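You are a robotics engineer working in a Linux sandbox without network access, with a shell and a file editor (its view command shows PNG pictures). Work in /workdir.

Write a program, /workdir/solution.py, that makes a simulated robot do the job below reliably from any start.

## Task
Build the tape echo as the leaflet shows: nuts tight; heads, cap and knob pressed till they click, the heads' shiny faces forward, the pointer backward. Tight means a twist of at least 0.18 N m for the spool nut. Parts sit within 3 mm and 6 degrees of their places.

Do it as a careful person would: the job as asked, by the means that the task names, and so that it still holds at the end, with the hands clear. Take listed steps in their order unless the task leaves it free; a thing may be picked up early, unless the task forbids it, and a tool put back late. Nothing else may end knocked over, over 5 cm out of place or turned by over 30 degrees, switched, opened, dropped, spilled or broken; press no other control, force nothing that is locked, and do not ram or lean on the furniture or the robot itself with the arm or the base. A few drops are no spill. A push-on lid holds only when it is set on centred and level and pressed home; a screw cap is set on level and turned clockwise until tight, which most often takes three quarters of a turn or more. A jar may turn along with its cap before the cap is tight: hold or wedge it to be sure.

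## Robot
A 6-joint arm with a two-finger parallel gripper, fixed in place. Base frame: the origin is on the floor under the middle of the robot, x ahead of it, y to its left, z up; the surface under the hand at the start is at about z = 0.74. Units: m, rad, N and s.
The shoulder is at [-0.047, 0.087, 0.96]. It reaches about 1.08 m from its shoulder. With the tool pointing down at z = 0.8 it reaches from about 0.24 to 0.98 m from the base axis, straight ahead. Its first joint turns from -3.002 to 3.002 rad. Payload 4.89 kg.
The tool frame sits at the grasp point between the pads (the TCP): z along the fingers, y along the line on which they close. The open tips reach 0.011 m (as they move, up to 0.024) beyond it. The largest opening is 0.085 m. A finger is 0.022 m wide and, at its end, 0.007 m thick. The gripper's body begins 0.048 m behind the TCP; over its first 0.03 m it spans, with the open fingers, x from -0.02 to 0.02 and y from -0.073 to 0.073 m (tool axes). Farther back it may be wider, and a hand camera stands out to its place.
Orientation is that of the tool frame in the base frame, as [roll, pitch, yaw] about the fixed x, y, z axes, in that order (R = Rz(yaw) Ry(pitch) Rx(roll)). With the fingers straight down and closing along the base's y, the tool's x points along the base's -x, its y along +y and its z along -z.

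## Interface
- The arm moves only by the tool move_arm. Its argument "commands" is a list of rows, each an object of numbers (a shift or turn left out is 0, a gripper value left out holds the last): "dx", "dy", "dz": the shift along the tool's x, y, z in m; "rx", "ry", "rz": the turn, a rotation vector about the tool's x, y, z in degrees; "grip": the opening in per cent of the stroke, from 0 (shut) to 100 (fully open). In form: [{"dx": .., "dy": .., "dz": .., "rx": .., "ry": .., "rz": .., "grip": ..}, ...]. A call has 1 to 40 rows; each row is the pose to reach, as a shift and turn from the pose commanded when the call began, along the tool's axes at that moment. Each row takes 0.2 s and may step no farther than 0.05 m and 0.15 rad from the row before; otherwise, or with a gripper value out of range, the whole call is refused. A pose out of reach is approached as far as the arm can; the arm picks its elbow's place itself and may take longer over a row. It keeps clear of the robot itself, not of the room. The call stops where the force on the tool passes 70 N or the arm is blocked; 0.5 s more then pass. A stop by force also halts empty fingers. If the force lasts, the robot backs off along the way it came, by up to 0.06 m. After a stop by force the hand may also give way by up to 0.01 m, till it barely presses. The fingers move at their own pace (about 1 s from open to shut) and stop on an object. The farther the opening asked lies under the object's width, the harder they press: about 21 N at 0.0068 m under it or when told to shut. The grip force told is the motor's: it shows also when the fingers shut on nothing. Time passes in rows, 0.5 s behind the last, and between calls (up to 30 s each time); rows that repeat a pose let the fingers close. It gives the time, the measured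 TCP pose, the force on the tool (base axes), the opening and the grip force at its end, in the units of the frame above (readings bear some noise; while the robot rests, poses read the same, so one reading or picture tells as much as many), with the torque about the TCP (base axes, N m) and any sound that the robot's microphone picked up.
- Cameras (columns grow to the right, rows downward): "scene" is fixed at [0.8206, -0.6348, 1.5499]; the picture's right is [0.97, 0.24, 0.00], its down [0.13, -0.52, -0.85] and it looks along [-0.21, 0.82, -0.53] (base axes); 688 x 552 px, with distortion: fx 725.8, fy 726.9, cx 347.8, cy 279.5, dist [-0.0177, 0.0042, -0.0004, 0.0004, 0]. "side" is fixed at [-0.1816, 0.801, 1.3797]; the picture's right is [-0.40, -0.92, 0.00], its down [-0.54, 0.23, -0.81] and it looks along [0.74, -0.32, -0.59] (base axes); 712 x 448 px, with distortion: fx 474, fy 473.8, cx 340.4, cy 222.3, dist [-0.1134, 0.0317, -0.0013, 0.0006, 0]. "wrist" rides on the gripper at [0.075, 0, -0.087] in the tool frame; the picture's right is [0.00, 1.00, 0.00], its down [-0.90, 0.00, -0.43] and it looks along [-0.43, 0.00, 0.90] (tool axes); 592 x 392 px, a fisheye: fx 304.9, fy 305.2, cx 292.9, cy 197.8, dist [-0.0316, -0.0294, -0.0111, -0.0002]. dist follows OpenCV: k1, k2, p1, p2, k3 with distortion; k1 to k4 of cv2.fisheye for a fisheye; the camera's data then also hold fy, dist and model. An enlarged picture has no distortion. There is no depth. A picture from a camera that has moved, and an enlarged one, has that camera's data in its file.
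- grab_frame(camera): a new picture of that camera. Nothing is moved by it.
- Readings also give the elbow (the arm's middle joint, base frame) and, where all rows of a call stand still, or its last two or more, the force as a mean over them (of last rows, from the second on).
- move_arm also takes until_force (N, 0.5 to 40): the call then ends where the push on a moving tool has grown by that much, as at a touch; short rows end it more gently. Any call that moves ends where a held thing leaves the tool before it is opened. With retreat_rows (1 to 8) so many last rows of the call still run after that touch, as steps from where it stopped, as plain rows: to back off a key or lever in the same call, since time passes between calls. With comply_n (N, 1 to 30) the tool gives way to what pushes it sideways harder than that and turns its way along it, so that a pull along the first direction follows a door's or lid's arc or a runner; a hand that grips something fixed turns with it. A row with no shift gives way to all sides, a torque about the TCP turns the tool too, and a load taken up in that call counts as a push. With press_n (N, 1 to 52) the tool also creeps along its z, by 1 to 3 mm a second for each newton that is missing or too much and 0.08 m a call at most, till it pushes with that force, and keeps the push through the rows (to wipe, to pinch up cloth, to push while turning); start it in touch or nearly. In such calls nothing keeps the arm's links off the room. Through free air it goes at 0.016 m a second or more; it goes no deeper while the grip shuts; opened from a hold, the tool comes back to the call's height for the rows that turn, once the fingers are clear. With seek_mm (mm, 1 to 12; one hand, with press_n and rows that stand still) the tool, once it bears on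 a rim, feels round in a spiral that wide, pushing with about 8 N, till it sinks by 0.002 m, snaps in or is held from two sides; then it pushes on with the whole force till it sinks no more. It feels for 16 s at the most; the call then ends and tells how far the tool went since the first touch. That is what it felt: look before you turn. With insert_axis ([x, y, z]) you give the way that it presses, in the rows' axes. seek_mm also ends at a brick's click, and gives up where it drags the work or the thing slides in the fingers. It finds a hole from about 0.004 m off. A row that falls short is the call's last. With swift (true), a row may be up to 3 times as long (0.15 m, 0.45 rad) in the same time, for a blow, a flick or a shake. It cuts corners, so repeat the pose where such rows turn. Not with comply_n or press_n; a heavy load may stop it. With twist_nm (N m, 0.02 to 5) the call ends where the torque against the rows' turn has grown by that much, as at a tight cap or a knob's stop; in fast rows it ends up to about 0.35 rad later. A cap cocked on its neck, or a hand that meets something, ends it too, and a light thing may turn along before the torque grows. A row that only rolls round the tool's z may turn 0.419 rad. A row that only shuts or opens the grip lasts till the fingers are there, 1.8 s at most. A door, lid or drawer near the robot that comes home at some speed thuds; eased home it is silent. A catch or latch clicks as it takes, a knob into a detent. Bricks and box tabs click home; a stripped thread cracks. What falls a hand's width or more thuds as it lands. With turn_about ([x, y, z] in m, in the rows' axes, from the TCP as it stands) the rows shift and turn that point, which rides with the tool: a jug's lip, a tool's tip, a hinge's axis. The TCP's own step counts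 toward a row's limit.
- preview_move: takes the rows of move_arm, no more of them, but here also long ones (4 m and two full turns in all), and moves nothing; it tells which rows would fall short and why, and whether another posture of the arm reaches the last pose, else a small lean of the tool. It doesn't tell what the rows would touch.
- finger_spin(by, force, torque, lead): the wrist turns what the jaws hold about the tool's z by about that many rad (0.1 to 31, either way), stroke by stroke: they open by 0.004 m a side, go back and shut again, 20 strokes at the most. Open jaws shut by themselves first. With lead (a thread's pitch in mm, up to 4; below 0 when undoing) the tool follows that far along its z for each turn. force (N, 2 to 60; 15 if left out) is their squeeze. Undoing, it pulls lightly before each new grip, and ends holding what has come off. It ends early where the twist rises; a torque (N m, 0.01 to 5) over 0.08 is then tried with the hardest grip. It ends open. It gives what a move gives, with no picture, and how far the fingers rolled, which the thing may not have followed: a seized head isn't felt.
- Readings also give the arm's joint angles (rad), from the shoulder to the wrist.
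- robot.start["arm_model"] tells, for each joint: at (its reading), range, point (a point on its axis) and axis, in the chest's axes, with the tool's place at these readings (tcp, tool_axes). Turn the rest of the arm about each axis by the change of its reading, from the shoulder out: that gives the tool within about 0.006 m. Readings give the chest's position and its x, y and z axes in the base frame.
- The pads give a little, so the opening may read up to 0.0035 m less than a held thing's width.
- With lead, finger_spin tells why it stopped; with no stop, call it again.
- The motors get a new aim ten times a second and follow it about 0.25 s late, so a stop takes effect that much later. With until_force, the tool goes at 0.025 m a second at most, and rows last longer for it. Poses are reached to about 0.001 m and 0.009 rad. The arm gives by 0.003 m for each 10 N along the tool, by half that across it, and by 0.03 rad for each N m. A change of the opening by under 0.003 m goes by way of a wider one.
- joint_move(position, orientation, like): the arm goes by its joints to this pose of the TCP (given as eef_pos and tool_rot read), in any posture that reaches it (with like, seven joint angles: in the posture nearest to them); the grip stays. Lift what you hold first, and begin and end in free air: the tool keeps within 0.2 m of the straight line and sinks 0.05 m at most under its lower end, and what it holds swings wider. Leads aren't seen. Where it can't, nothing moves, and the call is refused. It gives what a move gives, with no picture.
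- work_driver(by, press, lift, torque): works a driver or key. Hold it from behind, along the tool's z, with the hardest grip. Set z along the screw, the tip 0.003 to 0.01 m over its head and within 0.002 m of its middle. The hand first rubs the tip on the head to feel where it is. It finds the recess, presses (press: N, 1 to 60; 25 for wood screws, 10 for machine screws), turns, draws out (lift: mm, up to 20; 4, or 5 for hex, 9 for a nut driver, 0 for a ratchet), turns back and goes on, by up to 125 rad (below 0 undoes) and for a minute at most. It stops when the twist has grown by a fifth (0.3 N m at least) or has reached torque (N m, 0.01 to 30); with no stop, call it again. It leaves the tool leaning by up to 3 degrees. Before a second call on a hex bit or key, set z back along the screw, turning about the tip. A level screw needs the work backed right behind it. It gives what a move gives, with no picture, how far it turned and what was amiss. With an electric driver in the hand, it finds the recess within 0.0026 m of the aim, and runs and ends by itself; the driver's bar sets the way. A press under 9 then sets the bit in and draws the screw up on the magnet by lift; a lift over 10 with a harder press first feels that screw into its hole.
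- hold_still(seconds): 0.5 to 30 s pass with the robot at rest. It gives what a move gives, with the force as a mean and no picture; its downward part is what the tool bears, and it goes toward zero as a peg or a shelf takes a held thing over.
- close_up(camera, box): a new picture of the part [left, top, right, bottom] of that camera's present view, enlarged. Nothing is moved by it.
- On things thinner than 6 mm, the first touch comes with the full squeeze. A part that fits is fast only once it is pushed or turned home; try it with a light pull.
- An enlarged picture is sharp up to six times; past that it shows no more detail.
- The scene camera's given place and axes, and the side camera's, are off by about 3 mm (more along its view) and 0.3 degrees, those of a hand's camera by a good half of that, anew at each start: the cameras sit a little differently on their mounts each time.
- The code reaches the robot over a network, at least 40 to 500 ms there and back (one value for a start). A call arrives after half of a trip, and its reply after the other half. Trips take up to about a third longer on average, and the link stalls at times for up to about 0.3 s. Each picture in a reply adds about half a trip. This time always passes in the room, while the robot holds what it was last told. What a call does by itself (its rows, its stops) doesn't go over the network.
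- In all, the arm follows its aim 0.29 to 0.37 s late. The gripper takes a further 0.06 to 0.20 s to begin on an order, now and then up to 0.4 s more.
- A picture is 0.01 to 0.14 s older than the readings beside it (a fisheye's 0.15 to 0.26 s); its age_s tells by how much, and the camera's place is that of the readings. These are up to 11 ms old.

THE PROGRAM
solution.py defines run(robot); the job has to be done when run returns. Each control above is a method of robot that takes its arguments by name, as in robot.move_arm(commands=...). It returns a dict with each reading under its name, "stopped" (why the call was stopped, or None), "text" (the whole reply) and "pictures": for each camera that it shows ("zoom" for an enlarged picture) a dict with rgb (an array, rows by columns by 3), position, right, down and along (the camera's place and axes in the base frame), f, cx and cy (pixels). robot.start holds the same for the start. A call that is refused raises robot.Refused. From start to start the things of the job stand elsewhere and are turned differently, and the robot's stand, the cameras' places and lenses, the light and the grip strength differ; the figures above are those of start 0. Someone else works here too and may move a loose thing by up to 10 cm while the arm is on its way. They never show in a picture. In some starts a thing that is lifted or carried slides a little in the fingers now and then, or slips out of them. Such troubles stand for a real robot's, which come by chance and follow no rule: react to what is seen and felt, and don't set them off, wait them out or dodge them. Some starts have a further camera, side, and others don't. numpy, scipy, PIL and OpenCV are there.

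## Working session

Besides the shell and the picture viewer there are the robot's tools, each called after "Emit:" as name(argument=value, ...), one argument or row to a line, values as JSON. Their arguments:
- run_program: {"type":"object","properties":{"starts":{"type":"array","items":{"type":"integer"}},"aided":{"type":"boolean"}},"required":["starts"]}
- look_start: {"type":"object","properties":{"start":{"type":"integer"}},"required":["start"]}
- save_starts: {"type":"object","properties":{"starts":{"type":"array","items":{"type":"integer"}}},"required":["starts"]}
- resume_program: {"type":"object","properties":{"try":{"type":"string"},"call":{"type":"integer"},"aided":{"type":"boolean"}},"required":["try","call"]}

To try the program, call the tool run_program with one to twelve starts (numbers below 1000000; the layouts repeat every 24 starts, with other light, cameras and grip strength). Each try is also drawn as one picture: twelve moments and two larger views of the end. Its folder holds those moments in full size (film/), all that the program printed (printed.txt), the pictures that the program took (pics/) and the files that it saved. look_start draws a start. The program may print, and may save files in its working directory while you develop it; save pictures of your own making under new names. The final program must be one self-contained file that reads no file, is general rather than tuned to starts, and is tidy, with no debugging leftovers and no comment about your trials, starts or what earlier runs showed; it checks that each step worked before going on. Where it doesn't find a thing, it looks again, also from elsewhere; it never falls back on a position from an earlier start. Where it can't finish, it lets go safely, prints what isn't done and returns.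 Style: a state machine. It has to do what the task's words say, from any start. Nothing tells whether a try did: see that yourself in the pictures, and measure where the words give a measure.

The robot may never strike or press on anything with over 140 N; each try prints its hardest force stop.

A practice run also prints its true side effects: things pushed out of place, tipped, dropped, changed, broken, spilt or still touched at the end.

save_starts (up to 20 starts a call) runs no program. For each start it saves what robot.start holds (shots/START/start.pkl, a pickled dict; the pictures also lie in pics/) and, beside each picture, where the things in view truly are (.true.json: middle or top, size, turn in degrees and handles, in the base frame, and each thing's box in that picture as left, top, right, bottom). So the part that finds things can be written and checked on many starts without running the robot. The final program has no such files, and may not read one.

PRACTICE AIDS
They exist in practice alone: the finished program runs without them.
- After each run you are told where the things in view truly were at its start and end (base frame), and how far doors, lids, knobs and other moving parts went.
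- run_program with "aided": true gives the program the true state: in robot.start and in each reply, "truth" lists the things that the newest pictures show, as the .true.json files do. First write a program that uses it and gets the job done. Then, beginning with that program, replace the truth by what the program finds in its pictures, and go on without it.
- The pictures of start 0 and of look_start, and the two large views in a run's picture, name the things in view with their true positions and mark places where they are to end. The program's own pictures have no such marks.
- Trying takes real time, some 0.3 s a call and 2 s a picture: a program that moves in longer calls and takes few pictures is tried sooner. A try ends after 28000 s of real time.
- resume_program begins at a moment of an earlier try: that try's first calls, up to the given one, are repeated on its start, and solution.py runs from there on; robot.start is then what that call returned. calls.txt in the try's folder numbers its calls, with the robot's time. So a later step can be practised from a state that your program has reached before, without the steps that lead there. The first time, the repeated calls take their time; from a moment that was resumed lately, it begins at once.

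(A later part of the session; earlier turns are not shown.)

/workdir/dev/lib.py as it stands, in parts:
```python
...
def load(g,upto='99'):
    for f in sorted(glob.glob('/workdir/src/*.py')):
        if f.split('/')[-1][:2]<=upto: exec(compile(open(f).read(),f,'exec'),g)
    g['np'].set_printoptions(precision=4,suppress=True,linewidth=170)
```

View /workdir/pics/a.png

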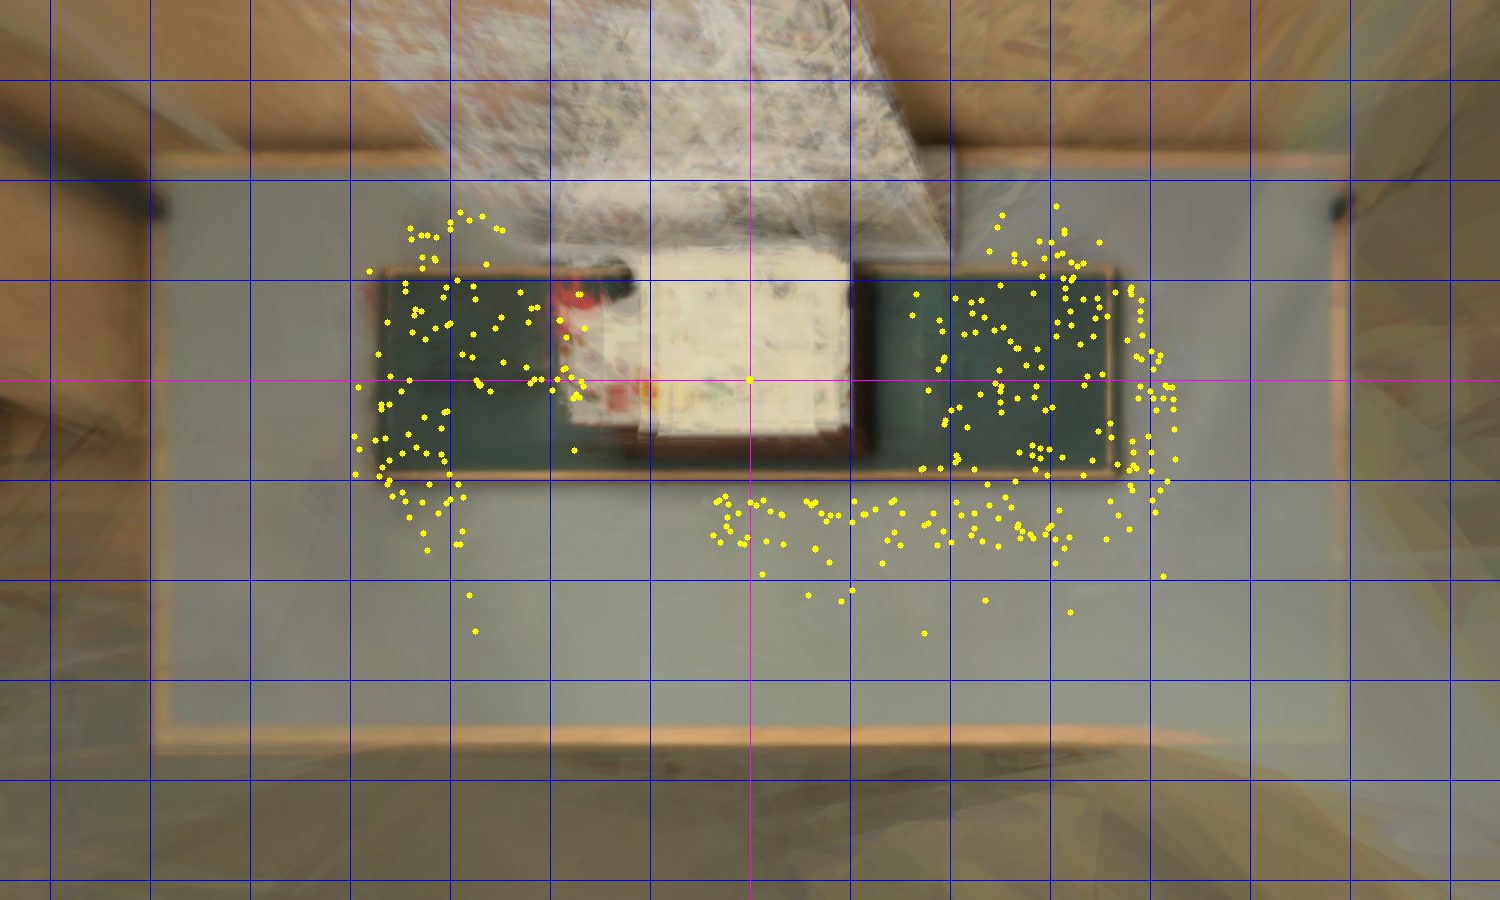

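```bash
cd /workdir; ls; ls src dev runs; cat src/00_head.py src/10_shapes.py
```

```text
dev
pics
runs
shots
solution.py
src
start0
tools_truth.py
dev:
base.py
cal0.npy
cal0.py
decks.pkl
decks.py
draw.py
hdr.py
kin.py
letters.pkl
lib.py
meas.py
meas2.py
meas3.py
mont.py
play.pkl
reco.pkl
vis0.py

runs:
003_start0
004_start0
005_start0
006_start0
007_start0
008_start0
009_start0
010_start1
010_start15
010_start17
010_start2
010_start9

src:
00_head.py
10_shapes.py
20_vision.py
"""Builds the tape echo as its leaflet shows.

Everything is found with the cameras by fitting measured shapes to the edges in the pictures. A state
machine then takes each part through look, pick, (set upright,) place, fit and check.
Lengths are in metres, except in the shape tables, which are in millimetres.
"""
import itertools

import cv2
import numpy as np
from numpy.lib.stride_tricks import sliding_window_view
from scipy import ndimage
from scipy.spatial.transform import Rotation

MM = 0.001
DEG = np.pi / 180
UP = np.array([0.0, 0.0, 1.0])


# ---------------------------------------------------------------- geometry

def dot(a, b):
    return (a * b).sum(-1)


def norm(v):
    return np.sqrt(dot(np.asarray(v), np.asarray(v)))


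def unit(v):
    return v / np.maximum(norm(v), 1e-12)[..., None]


def turn(vector):
    """Rotation matrix of a rotation vector (or of many)."""
    return Rotation.from_rotvec(vector).as_matrix()


def turn_of(matrix):
    return Rotation.from_matrix(matrix).as_rotvec()


def spin(angle):
    return turn(np.asarray(angle, float)[..., None] * UP)


def swing(a, b):
    """The shortest rotation that takes direction a to direction b."""
    axis = np.cross(a, b) + [1e-12, 0, 0]
    return turn(unit(axis) * np.arctan2(norm(axis), dot(a, b))[..., None])


def wrap(angle):
    return (angle + np.pi) % (2 * np.pi) - np.pi


def heading(v):
    return np.arctan2(v[..., 1], v[..., 0])


class Pose:
    """A rigid placement: position p and rotation matrix R."""

    def __init__(self, p=(0, 0, 0), R=None):
        self.p = np.array(p, float)
        self.R = np.eye(3) if R is None else np.array(R, float)

    def __matmul__(self, other):
        return Pose(self.p + self.R @ other.p, self.R @ other.R)

    def __call__(self, points):
        return self.p + np.asarray(points, float) @ self.R.T

    def local(self, points):
        return (np.asarray(points, float) - self.p) @ self.R

    def inverse(self):
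        return Pose(-self.p @ self.R, self.R.T)

    def moved(self, shift):
        return Pose(self.p + shift, self.R)

    def tilt(self):
        return np.arccos(np.clip(self.R[2, 2], -1, 1))


# ---------------------------------------------------------------- shapes

class Shape:
    """A body made of upright cylinders and boxes, with further lines drawn on it (all in mm).

    cylinders: (radius, bottom, top[, x, y]); boxes: (lowest corner, highest corner);
    rings: (radius, height[, x, y]); lines: open or closed chains of points.
    """

    def __init__(self, cylinders=(), boxes=(), rings=(), lines=(), step=1.5, edged=True):
        self.cylinders = np.array([(*c, 0, 0)[:5] for c in cylinders], float).reshape(-1, 5) * MM
        self.boxes = np.array(boxes, float).reshape(-1, 2, 3) * MM
        self.step = step * MM
        circles = [np.array((*r, 0, 0)[:4]) * MM for r in rings]
        segments = [np.array(pair, float) * MM for line in lines for pair in zip(line, line[1:])]
        if edged:
            circles += [(r, z, x, y) for r, z0, z1, x, y in self.cylinders for z in (z0, z1)]
            for box in self.boxes:
                corners = np.array(list(itertools.product(*box.T)))
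                segments += [corners[[i, i | k]] for i in range(8) for k in (1, 2, 4) if not i & k]
        points, tangents = [np.zeros((0, 3))], [np.zeros((0, 3))]
        for r, z, x, y in circles:
            a = np.linspace(0, 2 * np.pi, max(12, int(2 * np.pi * r / self.step)), endpoint=False)
            points.append(np.c_[x + r * np.cos(a), y + r * np.sin(a), 0 * a + z])
            tangents.append(np.c_[-np.sin(a), np.cos(a), 0 * a])
        for a, b in segments:
            t = self._shares(norm(b - a))
            points.append(a + t[:, None] * (b - a))
            tangents.append(np.tile(unit(b - a), (len(t), 1)))
        self.points, self.tangents = np.vstack(points), np.vstack(tangents)
        flanks = [(r, z0 + t * (z1 - z0), x, y, s) for r, z0, z1, x, y in self.cylinders if edged
                  for t in self._shares(z1 - z0) for s in (-1, 1)]
        self.flanks = np.array(flanks).reshape(-1, 5)
        self.radius = norm(self.points).max() if len(self.points) else 0.0

    def _shares(self, length):
        n = max(1, int(round(length / self.step)))
        return (np.arange(n) + 0.5) / n

    def blocks(self, points, eye, slack=0.15 * MM):
        """Tells which points the body hides from the eye (both in the body's frame)."""
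        way = eye - points + 1e-12
        hidden = np.zeros(way.shape[:-1], bool)
        for r, z0, z1, x, y in self.cylinders:
            flat, run = points[..., :2] - (x, y), way[..., :2]
            a, b = dot(run, run), dot(flat, run)
            square = b * b - a * (dot(flat, flat) - (r - slack) ** 2)
            root = np.sqrt(np.maximum(square, 0))
            t0, t1 = (z0 + slack - points[..., 2]) / way[..., 2], (z1 - slack - points[..., 2]) / way[..., 2]
            enter = np.maximum(np.maximum((-b - root) / a, np.minimum(t0, t1)), 0)
            hidden |= (square > 0) & (enter < np.minimum(np.minimum((root - b) / a, np.maximum(t0, t1)), 1))
        for low, high in self.boxes:
            t0, t1 = (low + slack - points) / way, (high - slack - points) / way
            hidden |= np.maximum(np.minimum(t0, t1).max(-1), 0) < np.minimum(np.maximum(t0, t1).min(-1), 1)
        return hidden

    def outline(self, eye):
        """Edge points, their directions and their visibility from eyes (..., 3) in the body's frame."""
        eye = eye[..., None, :]
        r, z, x, y, side = self.flanks.T
        away = eye[..., :2] - np.c_[x, y]
        a = heading(away) + side * np.arccos(np.minimum(r / norm(away), 1))
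        flank = np.stack([x + r * np.cos(a), y + r * np.sin(a), 0 * a + z], -1)
        points = np.concatenate([np.broadcast_to(self.points, eye.shape[:-2] + self.points.shape), flank], -2)
        tangents = np.vstack([self.tangents, np.tile(UP, (len(r), 1))])
        end_on = np.abs(dot(unit(eye - points), tangents)) > 0.95
        return points, tangents, ~self.blocks(points, eye) & ~end_on

    def distance(self, points):
        """Signed distance of points (in the body's frame) from the body."""
        best = np.full(points.shape[:-1], np.inf)
        gaps = [np.abs(points - (low + high) / 2) - (high - low) / 2 for low, high in self.boxes]
        gaps += [np.stack([norm(points[..., :2] - (x, y)) - r,
                           np.abs(points[..., 2] - (z0 + z1) / 2) - (z1 - z0) / 2], -1)
                 for r, z0, z1, x, y in self.cylinders]
        for gap in gaps:
            best = np.minimum(best, norm(np.maximum(gap, 0)) + np.minimum(gap.max(-1), 0))
        return best
```

```bash
cd /workdir; cat src/20_vision.py; cat dev/kin.py; cat dev/hdr.py; cat dev/lib.py dev/draw.py dev/mont.py
```

```text
# ---------------------------------------------------------------- pictures and fitting

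class View:
    """An enlarged (distortion-free) picture with its camera; `mount` corrects the camera's given place."""

    def __init__(self, picture, mount):
        axes = np.array([picture["right"], picture["down"], picture["along"]], float).T
        self.given = Pose(picture["position"], Rotation.from_matrix(axes).as_matrix())
        self.camera = self.given @ mount
        self.f = float(picture["f"])
        self.centre = np.array([picture["cx"], picture["cy"]]) - 0.5
        self.rgb = cv2.GaussianBlur(np.asarray(picture["rgb"], np.float32), (0, 0), 0.9)
        self.tone = np.log(self.rgb + 20)
        self.size = np.array(self.rgb.shape[1::-1])
        self.screens = []

    def project(self, points):
        q = self.camera.local(points)
        return self.centre + self.f * q[..., :2] / np.maximum(q[..., 2:], 1e-3)

    def rays(self, pixels):
        q = (pixels - self.centre) / self.f
        return unit(np.concatenate([q, np.ones_like(q[..., :1])], -1)) @ self.camera.R.T

    def on_level(self, pixels, z):
        rays = self.rays(pixels)
        return self.camera.p + rays * (z - self.camera.p[2]) / np.minimum(rays[..., 2:], -1e-3)

    def scale(self, point):
        """Pixels for a metre at a point."""
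        return self.f / max(self.camera.local(point)[2], 0.01)

    def shows(self, points, margin=3):
        """Tells which points lie in the picture with none of the known bodies in front of them."""
        pixels = self.project(points)
        clear = ((pixels > margin) & (pixels < self.size - 1 - margin)).all(-1)
        for shape, pose in self.screens:
            clear &= ~shape.blocks(pose.local(points), pose.local(self.camera.p))
        return clear

    def sample(self, image, pixels):
        flat = pixels.reshape(-1, pixels.shape[-2], 2).astype(np.float32)
        values = cv2.remap(image, flat, None, cv2.INTER_LINEAR, borderMode=cv2.BORDER_REPLICATE)
        return values.reshape(pixels.shape[:-1] + image.shape[2:])

    def colours(self, points):
        return self.sample(self.rgb, self.project(points))

    def edges(self, shape, pose, reach):
        """Looks for the shape's edges within `reach` of where the pose puts them.

        Gives the edge points, the normals of the planes through the eye and the edges found, the
        points' distances from these planes and a trust in each from 0 to 1.
        """
        points, tangents, seen = shape.outline(pose.local(self.camera.p))
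        points, tangents = pose(points[seen]), tangents[seen] @ pose.R.T
        seen = self.shows(points)
        points, tangents = points[seen], tangents[seen]
        if not len(points):
            return points, points, np.zeros(0), np.zeros(0)
        pixels = self.project(points)
        along = unit(self.project(points + 1e-4 * tangents) - pixels)
        across = along[:, ::-1] * (-1, 1)
        span = max(1.5, reach * self.scale(points.mean(0)))
        stride = max(0.5, min(1.0, span / 12))
        lag = int(round(1.25 / stride))
        steps = stride * np.arange(-int(span / stride) - lag - 1, int(span / stride) + lag + 2)
        line = pixels[:, None] + across[:, None] * steps[:, None]
        wide = np.clip(0.25 * shape.step * self.scale(points.mean(0)), 1, 3)
        strips = np.array([self.sample(self.tone, line + k * wide * along[:, None]) for k in (-1, 0, 1)])
        jumps = strips[:, :, 2 * lag:] - strips[:, :, :-2 * lag]
        jump = np.maximum(norm(jumps.mean(0)) - 0.5 * norm(jumps[0] - jumps[2]), 0)
        before, here, after = jump[:, :-2], jump[:, 1:-1], jump[:, 2:]
        steps = steps[lag + 1:-lag - 1]
        trust = here ** 2 / (here ** 2 + 0.07 ** 2) * ((here >= before) & (here > after))
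        merit = trust * here ** 0.25 * np.exp(-0.8 * (steps / span) ** 2)
        k = np.arange(len(points)), merit.argmax(1)
        fine = 0.5 * (before[k] - after[k]) / np.minimum(before[k] - 2 * here[k] + after[k], -1e-6)
        found = pixels + across * (steps[k[1]] + stride * np.clip(fine, -1, 1))[:, None]
        normals = unit(np.cross(self.rays(found), self.rays(found + along)))
        return points, normals, dot(normals, points - self.camera.p), trust[k]


def fit(shape, pose, views, reaches, stiff=np.zeros(6), frame=np.eye(3)):
    """Moves the pose until the shape's edges lie on those in the views.

    `stiff` holds the pose near its start: three shifts and three turns along the axes of `frame`,
    each as a number of edge points that pull it back.
    """
    start, lever = pose, shape.radius
    for reach in reaches:
        points, normals, misses, trust = map(np.concatenate, zip(*(v.edges(shape, pose, reach) for v in views)))
        if len(points) < 8:
            break
        slopes = np.c_[normals @ frame, np.cross(points - pose.p, normals) @ frame / lever]
        drift = np.r_[(pose.p - start.p) @ frame, turn_of(pose.R @ start.R.T) @ frame * lever]
        step = np.zeros(6)
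        for width in (0.7, 0.45, 0.3):
            weights = trust / (1 + ((misses + slopes @ step) / (width * reach)) ** 2) ** 2
            normal = slopes.T * weights @ slopes + np.diag(stiff + 0.05)
            step = -np.linalg.solve(normal, slopes.T @ (weights * misses) + stiff * drift)
        pose = Pose(pose.p + frame @ step[:3], turn(frame @ step[3:] / lever) @ pose.R)
    return pose


def support(shape, pose, views, slack=0.3 * MM):
    """The share of the shape's visible edges that the views show, from 0 to 1."""
    _, _, misses, trust = map(np.concatenate, zip(*(v.edges(shape, pose, 1.5 * slack) for v in views)))
    return float((trust * np.exp(-0.5 * (misses / slack) ** 2)).sum() / (len(trust) + 10))


def calibrate(shape, pose, mount, views, reaches):
    """Fits a level body's place and the camera's true place on its mount to views from several sides."""
    lever = 0.2
    doubt = np.r_[np.full(4, 1e-3), np.full(3, 0.1), np.full(3, 0.8)]
    for reach in reaches:
        found = []
        for view in views:
            view.camera = view.given @ mount
            points, normals, misses, trust = view.edges(shape, pose, reach)
            axes = view.given.R
            found.append((np.c_[normals, np.cross(points - pose.p, normals)[:, 2] / lever, -normals @ axes,
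                                np.cross(normals, points - view.camera.p) @ axes / lever], misses, trust))
        slopes, misses, trust = map(np.concatenate, zip(*found))
        drift = np.r_[np.zeros(4), mount.p, turn_of(mount.R) * lever]
        step = np.zeros(10)
        for width in (0.7, 0.45, 0.3):
            weights = trust / (1 + ((misses + slopes @ step) / (width * reach)) ** 2) ** 2
            step = -np.linalg.solve(slopes.T * weights @ slopes + np.diag(doubt),
                                    slopes.T @ (weights * misses) + doubt * drift)
        pose = Pose(pose.p + step[:3], spin(step[3] / lever) @ pose.R)
        mount = Pose(mount.p + step[4:7], turn(step[7:] / lever) @ mount.R)
    for view in views:
        view.camera = view.given @ mount
    return pose, mount
class Kinematics:
    """Closed-form kinematics of the arm (elbow up), with lengths taken from the robot's own model."""

    def __init__(self, start):
        model = start["arm_model"]
        axes = np.array(start["chest axes"], float)
        chest = np.array(start["chest position"], float)
        pts = chest + np.array(model["point"]) @ axes
        across = np.array(model["axis"][1]) @ axes
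        flange = np.array(model["axis"][6]) @ axes
        flat = lambda v: norm(v - across * (v @ across))
        self.base = pts[0]
        self.upper, self.fore = flat(pts[3] - pts[1]), flat(pts[4] - pts[3])
        self.offset = (pts[5] - pts[0]) @ across
        self.wrist = abs((pts[6] - pts[5]) @ (np.array(model["axis"][5]) @ axes))
        self.hand = (chest + np.array(model["tcp"]) @ axes - pts[5]) @ flange
        self.limits = np.array(model["range"])[[0, 1, 3, 4, 5, 6]]

    def solve(self, p, R):
        """Joint angles (..., 6) for tool poses; NaN where a pose is out of reach."""
        x, z = R[..., 0], R[..., 2]
        w = p - self.hand * z - self.base
        with np.errstate(invalid="ignore", divide="ignore"):
            pan = np.arctan2(w[..., 1], w[..., 0]) - np.arcsin(self.offset / np.hypot(w[..., 0], w[..., 1]))
            out = np.stack([np.cos(pan), np.sin(pan), 0 * pan], -1)
            side = np.stack([-np.sin(pan), np.cos(pan), 0 * pan], -1)
            lean = np.arctan2(dot(z, out), -z[..., 2])
            a = dot(w, out) - self.wrist * np.cos(lean)
            b = w[..., 2] - self.wrist * np.sin(lean)
            elbow = np.arccos((a * a + b * b - self.upper ** 2 - self.fore ** 2) / (2 * self.upper * self.fore))
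            lift = np.arctan2(a, b) - np.arctan2(self.fore * np.sin(elbow), self.upper + self.fore * np.cos(elbow))
            back = -(out * np.cos(lean)[..., None] + UP * np.sin(lean)[..., None])
            roll = np.arctan2(dot(np.cross(back, x), z), dot(back, x))
            return np.stack([pan, lift, elbow, lift + elbow + lean, np.arccos(dot(z, side)), roll], -1)

    def chain(self, q):
        """Tool pose and the arm's elbow, first and last wrist points for joint angles (..., 6)."""
        pan, lift, elbow, pitch, sway, roll = (q[..., i, None] for i in range(6))
        out = np.concatenate([np.cos(pan), np.sin(pan), 0 * pan], -1)
        side = np.concatenate([-np.sin(pan), np.cos(pan), 0 * pan], -1)
        lean = pitch - lift - elbow
        back = -(out * np.cos(lean) + UP * np.sin(lean))
        z = (out * np.sin(lean) - UP * np.cos(lean)) * np.sin(sway) + side * np.cos(sway)
        x = back * np.cos(roll) + np.cross(z, back) * np.sin(roll)
        joint = self.base + self.upper * (out * np.sin(lift) + UP * np.cos(lift))
        first = joint + self.fore * (out * np.sin(lift + elbow) + UP * np.cos(lift + elbow))
        last = first + self.offset * side - self.wrist * back
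        return last + self.hand * z, np.stack([x, np.cross(z, x), z], -1), (joint, first, first + self.offset * side, last)
UP=np.array([0,0,1.])
def norm(v): return np.sqrt((np.asarray(v)**2).sum(-1))
def dot(a,b): return (a*b).sum(-1)
import glob,pickle,sys,time,json
def load(g,upto='99'):
    for f in sorted(glob.glob('/workdir/src/*.py')):
        if f.split('/')[-1][:2]<=upto: exec(compile(open(f).read(),f,'exec'),g)
    g['np'].set_printoptions(precision=4,suppress=True,linewidth=170)
def overlay(v,items,gain=1.0,scale=1):
    im=np.clip(255*(v.rgb/255)**(1/gain),0,255).astype(np.uint8)
    im=cv2.resize(im,None,fx=scale,fy=scale,interpolation=cv2.INTER_CUBIC)
    for shape,pose in items:
        P,T,s=shape.outline(pose.local(v.camera.p)); P=pose(P[s]); P=P[v.shows(P)]
        for u in (v.project(P)+.5)*scale-.5: cv2.circle(im,(int(u[0]*16),int(u[1]*16)),20,(255,0,255),-1,cv2.LINE_AA,4)
    return im
import cv2,numpy as np,pickle,sys
def mont(ims,cols,size,out,rot=False):
    ims=[cv2.resize(np.ascontiguousarray(i[::-1,::-1] if rot else i),(size,int(size*i.shape[0]/i.shape[1])),interpolation=cv2.INTER_AREA if i.shape[1]>size else cv2.INTER_CUBIC) for i in ims]
    h=max(i.shape[0] for i in ims); ims=[np.pad(i,((0,h-i.shape[0]),(0,0),(0,0))) for i in ims]
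    while len(ims)%cols: ims.append(np.zeros_like(ims[0]))
    cv2.imwrite(out,np.vstack([np.hstack(ims[i:i+cols]) for i in range(0,len(ims),cols)])[...,::-1])
```

```bash
cd /workdir; cat dev/base.py; cat dev/decks.py; cat solution.py | tail -80
```

```text
import numpy as np, cv2, pickle
from scipy.spatial.transform import Rotation as Rot
def unit(v):
    v=np.asarray(v,float); return v/np.linalg.norm(v)
def pose(r):
    return np.array(r['eef_pos'],float), Rot.from_euler('xyz',r['tool_rot']).as_matrix()
def down(yaw):
    c,s=np.cos(yaw),np.sin(yaw)
    return np.array([[c,s,0],[s,-c,0],[0,0,-1.]])
CAM_P=np.array([0.075,0,-0.087]); CAM_R=np.array([[0,1,0],[-0.9031,0,-0.4294],[-0.4294,0,0.9031]]).T
class Arm:
    def __init__(s,robot):
        s.robot=robot; s.r=robot.start; s.p,s.R=pose(s.r)
    def go(s,p,R=None,grip=None,step=0.04,hold=1,**kw):
        R=s.R if R is None else R
        for _ in range(3):
            d=s.R.T@(np.array(p)-s.p); rv=Rot.from_matrix(s.R.T@R).as_rotvec()
            n=max(1,int(np.ceil(max(np.linalg.norm(d)/step,np.linalg.norm(rv)/0.14))))
            m=min(n,38); rows=[]
            for i in list(range(1,m+1))+[m]*hold:
                a=i/n; row=dict(zip(('dx','dy','dz','rx','ry','rz'),map(float,np.r_[d*a,np.degrees(rv*a)])))
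                if grip is not None: row['grip']=grip
                rows.append(row)
            s.r=s.robot.move_arm(commands=rows,**kw)
            s.p=s.p+s.R@d*m/n; s.R=s.R@Rot.from_rotvec(rv*m/n).as_matrix()
            if s.r['stopped']:
                s.p,s.R=pose(s.r); break
            if m==n: break
        return s.r
    def cam_to(s,eye,target,xdir):
        z=unit(np.array(target)-eye); x=unit(xdir-z*(z@xdir)); Rc=np.c_[x,np.cross(z,x),z]
        R=Rc@CAM_R.T
        return s.go(eye-R@CAM_P,R)
def fish_px(pic,P):
    d=np.array([pic['right'],pic['down'],pic['along']])@(np.asarray(P)-pic['position'])
    r=np.hypot(d[0],d[1]); th=np.arctan2(r,d[2]); k=pic['dist']
    td=th*(1+k[0]*th**2+k[1]*th**4+k[2]*th**6+k[3]*th**8)
    return np.array([pic['f']*td*d[0]/r+pic['cx'],pic['fy']*td*d[1]/r+pic['cy']]),np.linalg.norm(d)
LOG=[]
def zoom(A,P,rad,tag=''):
    p,R=pose(A.r); w=dict(A.robot.start['pictures']['wrist']) if not hasattr(A,'w') else A.w
    Rc=R@CAM_R
    w.update(position=p+R@CAM_P,right=Rc[:,0],down=Rc[:,1],along=Rc[:,2])
    c,d=fish_px(w,P); h=rad/d*305
    box=[int(max(0,c[0]-h)),int(max(0,c[1]-h)),int(min(591,c[0]+h)),int(min(391,c[1]+h))]
    r=A.robot.close_up(camera='wrist',box=box)
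    z=r['pictures']['zoom']; z['tag']=tag; z['eef']=A.r['eef_pos']; z['rot']=A.r['tool_rot']; z['box']=box; z['gap']=A.r['finger_gap']; z['q']=A.r['joint angles']
    LOG.append(z); return z
def save(extra=None):
    pickle.dump((LOG,extra),open('log.pkl','wb'))
def tool(az,tilt=0.,side=0.):
    """az: heading the camera looks along (from camera to fingers); tilt>0 leans the fingers along that heading."""
    return down(az+np.pi)@Rot.from_euler('yx',[-tilt,side]).as_matrix()
def view(A,P,dist,az,tilt=0.,off=0.0,side=0.,grip=None):
    R=tool(az,tilt,side); Rc=R@CAM_R
    eye=np.asarray(P)-dist*(Rc@[0,np.sin(off),np.cos(off)])
    return A.go(eye-R@CAM_P,R,grip=grip,hold=2)
import sys;sys.path.insert(0,'/workdir/dev')
from lib import *; load(globals(),'20'); exec(open('/workdir/dev/draw.py').read())
from mont import mont
def frame(x,y,w,h,z=0): return [(x-w/2,y-h/2,z),(x+w/2,y-h/2,z),(x+w/2,y+h/2,z),(x-w/2,y+h/2,z),(x-w/2,y-h/2,z)]
DECK=Shape(rings=[(17,5,-78,46),(17,5,78,46)],lines=[frame(0,0,264,174)]+[frame(x,-50,22,26) for x in(-48,-18,12)],step=4)
def undist(p):
    K=np.array([[p['f'],0,p['cx']-.5],[0,p['fy'],p['cy']-.5],[0,0,1]]); K2=K.copy(); K2[1,1]=p['f']
    q=dict(p); q['rgb']=cv2.undistort(p['rgb'],K,np.array(p['dist']),None,K2); return q
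def ortho(v,ps,xr,yr,z,res):
    x,y=np.meshgrid(np.arange(xr[0],xr[1],res),np.arange(yr[1],yr[0],-res))
    return v.colours(ps(np.stack([x,y,0*x+z],-1)*MM))
def find(v):
    r,g,b=np.moveaxis(v.tone,-1,0); spots=[]
    for m in (r-g>.5,(g-b>.55)&(r-g<.35)&(r>g-.05),(g-r>.25)&(g-b>.1)):
        n,_,st,c=cv2.connectedComponentsWithStats(m.astype('u1')); spots.append(v.on_level(c[1:][st[1:,4]>10],.802))
    best=(0,None)
    for a,c in itertools.product(spots[0],spots[2]):
        if abs(norm(c-a)-.06)<.012 and len(spots[1]) and norm(spots[1]-(a+c)/2).min()<.01:
            R=spin(heading(c-a)); ps=Pose((a+c)/2+R@[.018,.05,0],R)
            ps=fit(DECK,ps,[v],np.array([12,10,8,6,4,3,2,2])*MM,np.array([0,0,1e3,1e3,1e3,0])); s=support(DECK,ps,[v],1.2*MM)
            if s>best[0]: best=(s,ps)
    return best
if __name__=='__main__':
    out={};acc=[];pts=[]
    for s in range(24):
        d=pickle.load(open(f'/workdir/shots/{s}/start.pkl','rb')); v=View(undist(d['pictures']['scene']),Pose()); sc,ps=find(v)
        if ps is None: print(s,'none'); continue
        a=round(heading(ps.R[:,0])/DEG/45)*45; o=(spin(-a*DEG)@ps.p); print(s,round(sc,2),round(heading(ps.R[:,0])/DEG,1),o[:2].round(3),end=' | ')
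        o[0]=.02+round((o[0]-.02)/.05)*.05; o[1]=.035+round((o[1]-.035)/.05)*.05; out[s]=(spin(a*DEG)@o,a*DEG)
        acc.append(ortho(v,ps,(-750,750),(-520,380),-62,1))
        for t in json.load(open(f'/workdir/shots/{s}/pics/000_scene.true.json'))['things']: pts.append(Pose(out[s][0],spin(a*DEG)).local(t['centre']))
    pickle.dump(out,open('/workdir/dev/decks.pkl','wb'))
    im=np.median(acc,0).astype('u1').copy()
    for k in range(-700,701,100): cv2.line(im,(750+k,0),(750+k,900),(0,0,255) if k else (255,0,255),1); cv2.line(im,(0,380-k),(1500,380-k),(0,0,255) if k else (255,0,255),1)
    for p in pts: cv2.circle(im,(int(750+p[0]*1000),int(380-p[1]*1000)),3,(255,255,0),-1)
    mont([im],1,1500,'/workdir/pics/a.png'); print(np.min(pts,0),np.max(pts,0))
    pickle.dump((LOG,extra),open('log.pkl','wb'))
def tool(az,tilt=0.,side=0.):
    """az: heading the camera looks along (from camera to fingers); tilt>0 leans the fingers along that heading."""
    return down(az+np.pi)@Rot.from_euler('yx',[-tilt,side]).as_matrix()
def view(A,P,dist,az,tilt=0.,off=0.0,side=0.,grip=None):
    R=tool(az,tilt,side); Rc=R@CAM_R
    eye=np.asarray(P)-dist*(Rc@[0,np.sin(off),np.cos(off)])
    return A.go(eye-R@CAM_P,R,grip=grip,hold=2)
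UP=np.array([0,0,1.])
def norm(v): return np.sqrt((np.asarray(v)**2).sum(-1))
def dot(a,b): return (a*b).sum(-1)
class Kinematics:
    """Closed-form kinematics of the arm (elbow up), with lengths taken from the robot's own model."""

    def __init__(self, start):
        model = start["arm_model"]
        axes = np.array(start["chest axes"], float)
        chest = np.array(start["chest position"], float)
        pts = chest + np.array(model["point"]) @ axes
        across = np.array(model["axis"][1]) @ axes
        flange = np.array(model["axis"][6]) @ axes
        flat = lambda v: norm(v - across * (v @ across))
        self.base = pts[0]
        self.upper, self.fore = flat(pts[3] - pts[1]), flat(pts[4] - pts[3])
        self.offset = (pts[5] - pts[0]) @ across
        self.wrist = abs((pts[6] - pts[5]) @ (np.array(model["axis"][5]) @ axes))
        self.hand = (chest + np.array(model["tcp"]) @ axes - pts[5]) @ flange
        self.limits = np.array(model["range"])[[0, 1, 3, 4, 5, 6]]

    def solve(self, p, R):
        """Joint angles (..., 6) for tool poses; NaN where a pose is out of reach."""
        x, z = R[..., 0], R[..., 2]
        w = p - self.hand * z - self.base
        with np.errstate(invalid="ignore", divide="ignore"):
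            pan = np.arctan2(w[..., 1], w[..., 0]) - np.arcsin(self.offset / np.hypot(w[..., 0], w[..., 1]))
            out = np.stack([np.cos(pan), np.sin(pan), 0 * pan], -1)
            side = np.stack([-np.sin(pan), np.cos(pan), 0 * pan], -1)
            lean = np.arctan2(dot(z, out), -z[..., 2])
            a = dot(w, out) - self.wrist * np.cos(lean)
            b = w[..., 2] - self.wrist * np.sin(lean)
            elbow = np.arccos((a * a + b * b - self.upper ** 2 - self.fore ** 2) / (2 * self.upper * self.fore))
            lift = np.arctan2(a, b) - np.arctan2(self.fore * np.sin(elbow), self.upper + self.fore * np.cos(elbow))
            back = -(out * np.cos(lean)[..., None] + UP * np.sin(lean)[..., None])
            roll = np.arctan2(dot(np.cross(back, x), z), dot(back, x))
            return np.stack([pan, lift, elbow, lift + elbow + lean, np.arccos(dot(z, side)), roll], -1)

    def chain(self, q):
        """Tool pose and the arm's elbow, first and last wrist points for joint angles (..., 6)."""
        pan, lift, elbow, pitch, sway, roll = (q[..., i, None] for i in range(6))
        out = np.concatenate([np.cos(pan), np.sin(pan), 0 * pan], -1)
        side = np.concatenate([-np.sin(pan), np.cos(pan), 0 * pan], -1)
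        lean = pitch - lift - elbow
        back = -(out * np.cos(lean) + UP * np.sin(lean))
        z = (out * np.sin(lean) - UP * np.cos(lean)) * np.sin(sway) + side * np.cos(sway)
        x = back * np.cos(roll) + np.cross(z, back) * np.sin(roll)
        joint = self.base + self.upper * (out * np.sin(lift) + UP * np.cos(lift))
        first = joint + self.fore * (out * np.sin(lift + elbow) + UP * np.cos(lift + elbow))
        last = first + self.offset * side - self.wrist * back
        return last + self.hand * z, np.stack([x, np.cross(z, x), z], -1), (joint, first, first + self.offset * side, last)
def run(robot):
    A=Arm(robot); rad=np.radians; K=Kinematics(robot.start)
    A.go([0.45,0.35,1.05],tool(rad(35)),hold=2)
    T=robot.grab_frame(camera='scene')['truth']
    for t in T:
        if t['tilt']<60 and 'cover' not in t['name']: continue
        P=np.array(t['centre']); sz=max(t['size'])*0.65+0.004
        az0=np.degrees(np.arctan2(P[1],P[0])); n=0
        for daz,tilt,dist in [(-80,25,.2),(-30,25,.2),(30,25,.2),(80,25,.2),(0,0,.22),(140,20,.21),(-140,20,.21)]:
            R=tool(rad(az0+daz),rad(tilt)); Rc=R@CAM_R; p=P-dist*Rc[:,2]-R@CAM_P
            q=K.solve(p,R); y=(p[0]+p[1])/2**.5; ye=((p+R@CAM_P)[:2].sum())/2**.5; yw=((p-.24*R[:,2])[:2].sum())/2**.5
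            if not q[2]>0.15 or max(y,ye,yw)>0.86 or abs(q[5])>2.9: continue
            A.go(A.p+[0,0,0.03]-0.06*unit([A.p[0],A.p[1],0]))
            A.go(p+[0,0,.03]-0.06*unit([p[0],p[1],0]),tool(rad(az0)))
            A.go(p+[0,0,.03]-0.06*unit([p[0],p[1],0]),R)
            r=A.go(p,R,hold=2)
            zoom(A,P,sz,t['name'])['truth']=t
            print(t['name'],daz,r['stopped'],(np.array(r['eef_pos'])-A.p).round(4))
            A.go(A.p+[0,0,0.03]-0.06*unit([A.p[0],A.p[1],0]),tool(rad(az0)))
        A.go([0.45,0.35,1.0],tool(rad(35)))
    save(T)
```

View /workdir/start0/pics/000_scene.png

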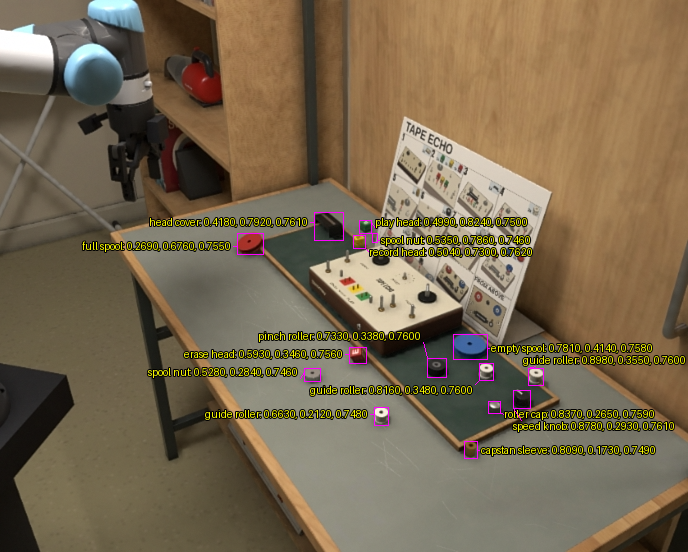

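```bash
cd /workdir; python3 -c "
import json
d=json.load(open('shots/0/pics/000_scene.true.json'))
print(d.keys())
for t in d['things']: print(t)
"; cat tools_truth.py; cat dev/meas.py | head -60; ls runs/010_start1 runs/007_start0
```

```text
dict_keys(['time_s', 'things'])
{'name': 'head cover', 'centre': [0.418, 0.792, 0.761], 'size': [0.12, 0.034, 0.028], 'yaw': 128.0, 'tilt': 7, 'foot_top_z': [0.74, 0.782], 'box': [314, 212, 343, 240]}
{'name': 'guide roller', 'centre': [0.898, 0.355, 0.76], 'size': [0.022, 0.021, 0.017], 'yaw': 162.0, 'tilt': 0, 'foot_top_z': [0.752, 0.769], 'box': [528, 368, 543, 385]}
{'name': 'guide roller', 'centre': [0.816, 0.348, 0.76], 'size': [0.022, 0.021, 0.017], 'yaw': -138.0, 'tilt': 0, 'foot_top_z': [0.752, 0.769], 'box': [479, 363, 493, 380]}
{'name': 'guide roller', 'centre': [0.663, 0.212, 0.748], 'size': [0.022, 0.021, 0.017], 'yaw': -50.0, 'tilt': 0, 'foot_top_z': [0.74, 0.757], 'box': [374, 407, 388, 425]}
{'name': 'capstan sleeve', 'centre': [0.809, 0.173, 0.749], 'size': [0.016, 0.015, 0.018], 'yaw': -30.0, 'tilt': 0, 'foot_top_z': [0.74, 0.758], 'box': [464, 441, 477, 458]}
{'name': 'pinch roller', 'centre': [0.733, 0.338, 0.76], 'size': [0.031, 0.029, 0.016], 'yaw': -165.0, 'tilt': 0, 'foot_top_z': [0.752, 0.768], 'box': [427, 358, 446, 377]}
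{'name': 'full spool', 'centre': [0.269, 0.676, 0.755], 'size': [0.058, 0.055, 0.013], 'yaw': -151.0, 'tilt': 19, 'foot_top_z': [0.738, 0.772], 'box': [237, 233, 263, 254]}
{'name': 'empty spool', 'centre': [0.781, 0.414, 0.758], 'size': [0.058, 0.055, 0.013], 'yaw': -45.0, 'tilt': 0, 'foot_top_z': [0.752, 0.765], 'box': [453, 334, 487, 359]}
{'name': 'erase head', 'centre': [0.593, 0.346, 0.756], 'size': [0.018, 0.022, 0.021], 'yaw': 100.0, 'tilt': 27, 'foot_top_z': [0.74, 0.772], 'box': [349, 347, 366, 363]}
{'name': 'record head', 'centre': [0.504, 0.73, 0.762], 'size': [0.018, 0.022, 0.021], 'yaw': 126.0, 'tilt': 0, 'foot_top_z': [0.752, 0.773], 'box': [353, 235, 365, 248]}
{'name': 'play head', 'centre': [0.499, 0.824, 0.75], 'size': [0.018, 0.022, 0.021], 'yaw': -133.0, 'tilt': 0, 'foot_top_z': [0.74, 0.761], 'box': [359, 220, 371, 233]}
{'name': 'roller cap', 'centre': [0.837, 0.265, 0.759], 'size': [0.018, 0.018, 0.014], 'yaw': 133.0, 'tilt': 0, 'foot_top_z': [0.752, 0.765], 'box': [488, 401, 500, 413]}
{'name': 'spool nut', 'centre': [0.535, 0.786, 0.746], 'size': [0.026, 0.025, 0.012], 'yaw': -25.0, 'tilt': 0, 'foot_top_z': [0.74, 0.752], 'box': [372, 233, 377, 242]}
{'name': 'spool nut', 'centre': [0.528, 0.284, 0.746], 'size': [0.026, 0.025, 0.012], 'yaw': -64.0, 'tilt': 0, 'foot_top_z': [0.74, 0.752], 'box': [304, 368, 320, 381]}
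{'name': 'speed knob', 'centre': [0.878, 0.293, 0.761], 'size': [0.028, 0.027, 0.018], 'yaw': 48.0, 'tilt': 0, 'foot_top_z': [0.752, 0.77], 'box': [513, 390, 530, 408]}
import json,glob,pickle,numpy as np
for s in range(24):
    d=pickle.load(open(f'shots/{s}/start.pkl','rb'))
    T={}
    for f in glob.glob(f'shots/{s}/pics/*.true.json'):
        for t in json.load(open(f))['things']:
            T[(t['name'],tuple(t['centre']))]=t
    ch=np.array(d['chest position']); ax=np.array(d['chest axes']); b=ch+ax.T@d['arm_model']['point'][0]
    rs=sorted([(round(float(np.hypot(*(np.array(k[1])-b)[:2])),3),k[0]) for k in T])
    dk=[(t['centre'],t['yaw']) for t in T.values() if 'deck' in t['name']]
    print(s,ch,ax[0],dk,rs[0],rs[-3:], d['pictures']['wrist']['f'],d['pictures']['scene']['f'],d['pictures']['wrist']['rgb'].shape)
import sys;sys.path.insert(0,'/workdir/dev')
from lib import *; load(globals()); exec(open('/workdir/dev/draw.py').read())
from mont import mont
from scipy.optimize import least_squares
x=np.load('/workdir/dev/cal0.npy'); mount=Pose(x[:3],turn(x[3:6])); deck=Pose(x[6:9],spin(x[9]))
L=pickle.load(open('/workdir/runs/005_start0/log.pkl','rb'))[0]
V=[View(l,mount) for l in L]
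def pfit(make,par,pose,views,reaches,free=(0,1)):
    """fits shape parameters and chosen pose freedoms"""
    par=np.array(par,float)
    for reach in reaches:
        sh=make(*par); A=[];b=[];w=[]
        for v in views:
            P,N,m,t=v.edges(sh,pose,reach)
            if not len(P): continue
            eye=pose.local(v.camera.p); P0,_,s=sh.outline(eye); s=np.where(s)[0]; s=s[v.shows(pose(P0[s]))]
            cols=[]
            for i in range(len(par)):
                p2=par.copy(); p2[i]+=1e-6; P1=make(*p2).outline(eye)[0]
                cols.append(dot(N,(P1[s]-P0[s])@pose.R.T)/1e-9 if len(P1)==len(P0) else 0*m)
            J=np.c_[N,np.cross(P-pose.p,N)/.01]
            A.append(np.c_[np.array(cols).T.reshape(len(m),-1),J[:,list(free)]]); b.append(m); w.append(t)
        A=np.vstack(A);b=np.concatenate(b);w=np.concatenate(w); st=np.zeros(A.shape[1])
        for k in (.7,.45,.3):
            ww=w/(1+((b+A@st)/(k*reach))**2)**2
            st=-np.linalg.solve(A.T*ww@A+.05*np.eye(len(st)),A.T@(ww*b))
        par+=st[:len(par)]*1000; d=np.zeros(6); d[list(free)]=st[len(par):]
        pose=Pose(pose.p+d[:3],turn(d[3:]/.01)@pose.R)
    return par,pose
RS=np.array([1.5,1.2,1,.8,.6,.5,.4,.3,.3])*MM
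if __name__=='__main__':
    items=[]
    def go(name,make,par,xy):
        ps=deck@Pose([xy[0]*MM,xy[1]*MM,0]); vs=[v for v,l in zip(V,L) if l['tag']!='deck' and v.shows(ps.p[None],20)[0]]
        if len(vs)<5: vs+=[v for v,l in zip(V,L) if l['tag']=='deck']
        par,ps=pfit(make,par,ps,vs,RS); print(name,(deck.local(ps.p)*1000).round(2),par.round(2),round(support(make(*par),ps,vs),2),len(vs)); items.append((make(*par),ps))
    post=lambda r,h,R,H,rt,ht:Shape([(r,H,h),(R,0,H)],rings=[(rt,ht)],step=1.01)
    for n,xy in dict(g1=(-100,-64),g2=(-112,-11),g3=(112,-11),cap=(66,-22),pinch=(66,-47)).items(): go(n,post,[3,25,5.5,3,1.3,27],xy)
    pin=lambda r,h,rt,ht:Shape([(r,0,h)],rings=[(rt,ht)],step=.71)
    for n,xy in dict(c1=(-71,-50),c2=(35,-50)).items(): go(n,pin,[3,10,1.3,12],xy)
    for xx in (-48,-18,12):
        for yy in (-55,-45): go('pin',pin,[1.7,6,.7,7],(xx,yy))
    sp=lambda R,H,r1,h1,r2,h2,rt,ht:Shape([(R,1,H),(r1,H,h1),(r2,h1,h2)],rings=[(rt,ht)],step=1.01)
    for xx in(-78,78): go('spindle',sp,[18,5,4,17,3,30,1.8,32],(xx,46))
    go('knob',lambda r,h,rt,ht:Shape([(r,3,h)],rings=[(rt,ht)],step=.71),[3,10,1.3,12],(0,50))
    mont([overlay(v,items) for v,l in zip(V,L) if l['tag']=='post'][1::2],4,420,'/workdir/pics/a.png',1)
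runs/007_start0:
calls.txt
film
film.png
log.pkl
pics
printed.txt
solution.py

runs/010_start1:
calls.txt
film
film.png
log.pkl
pics
printed.txt
solution.py
```

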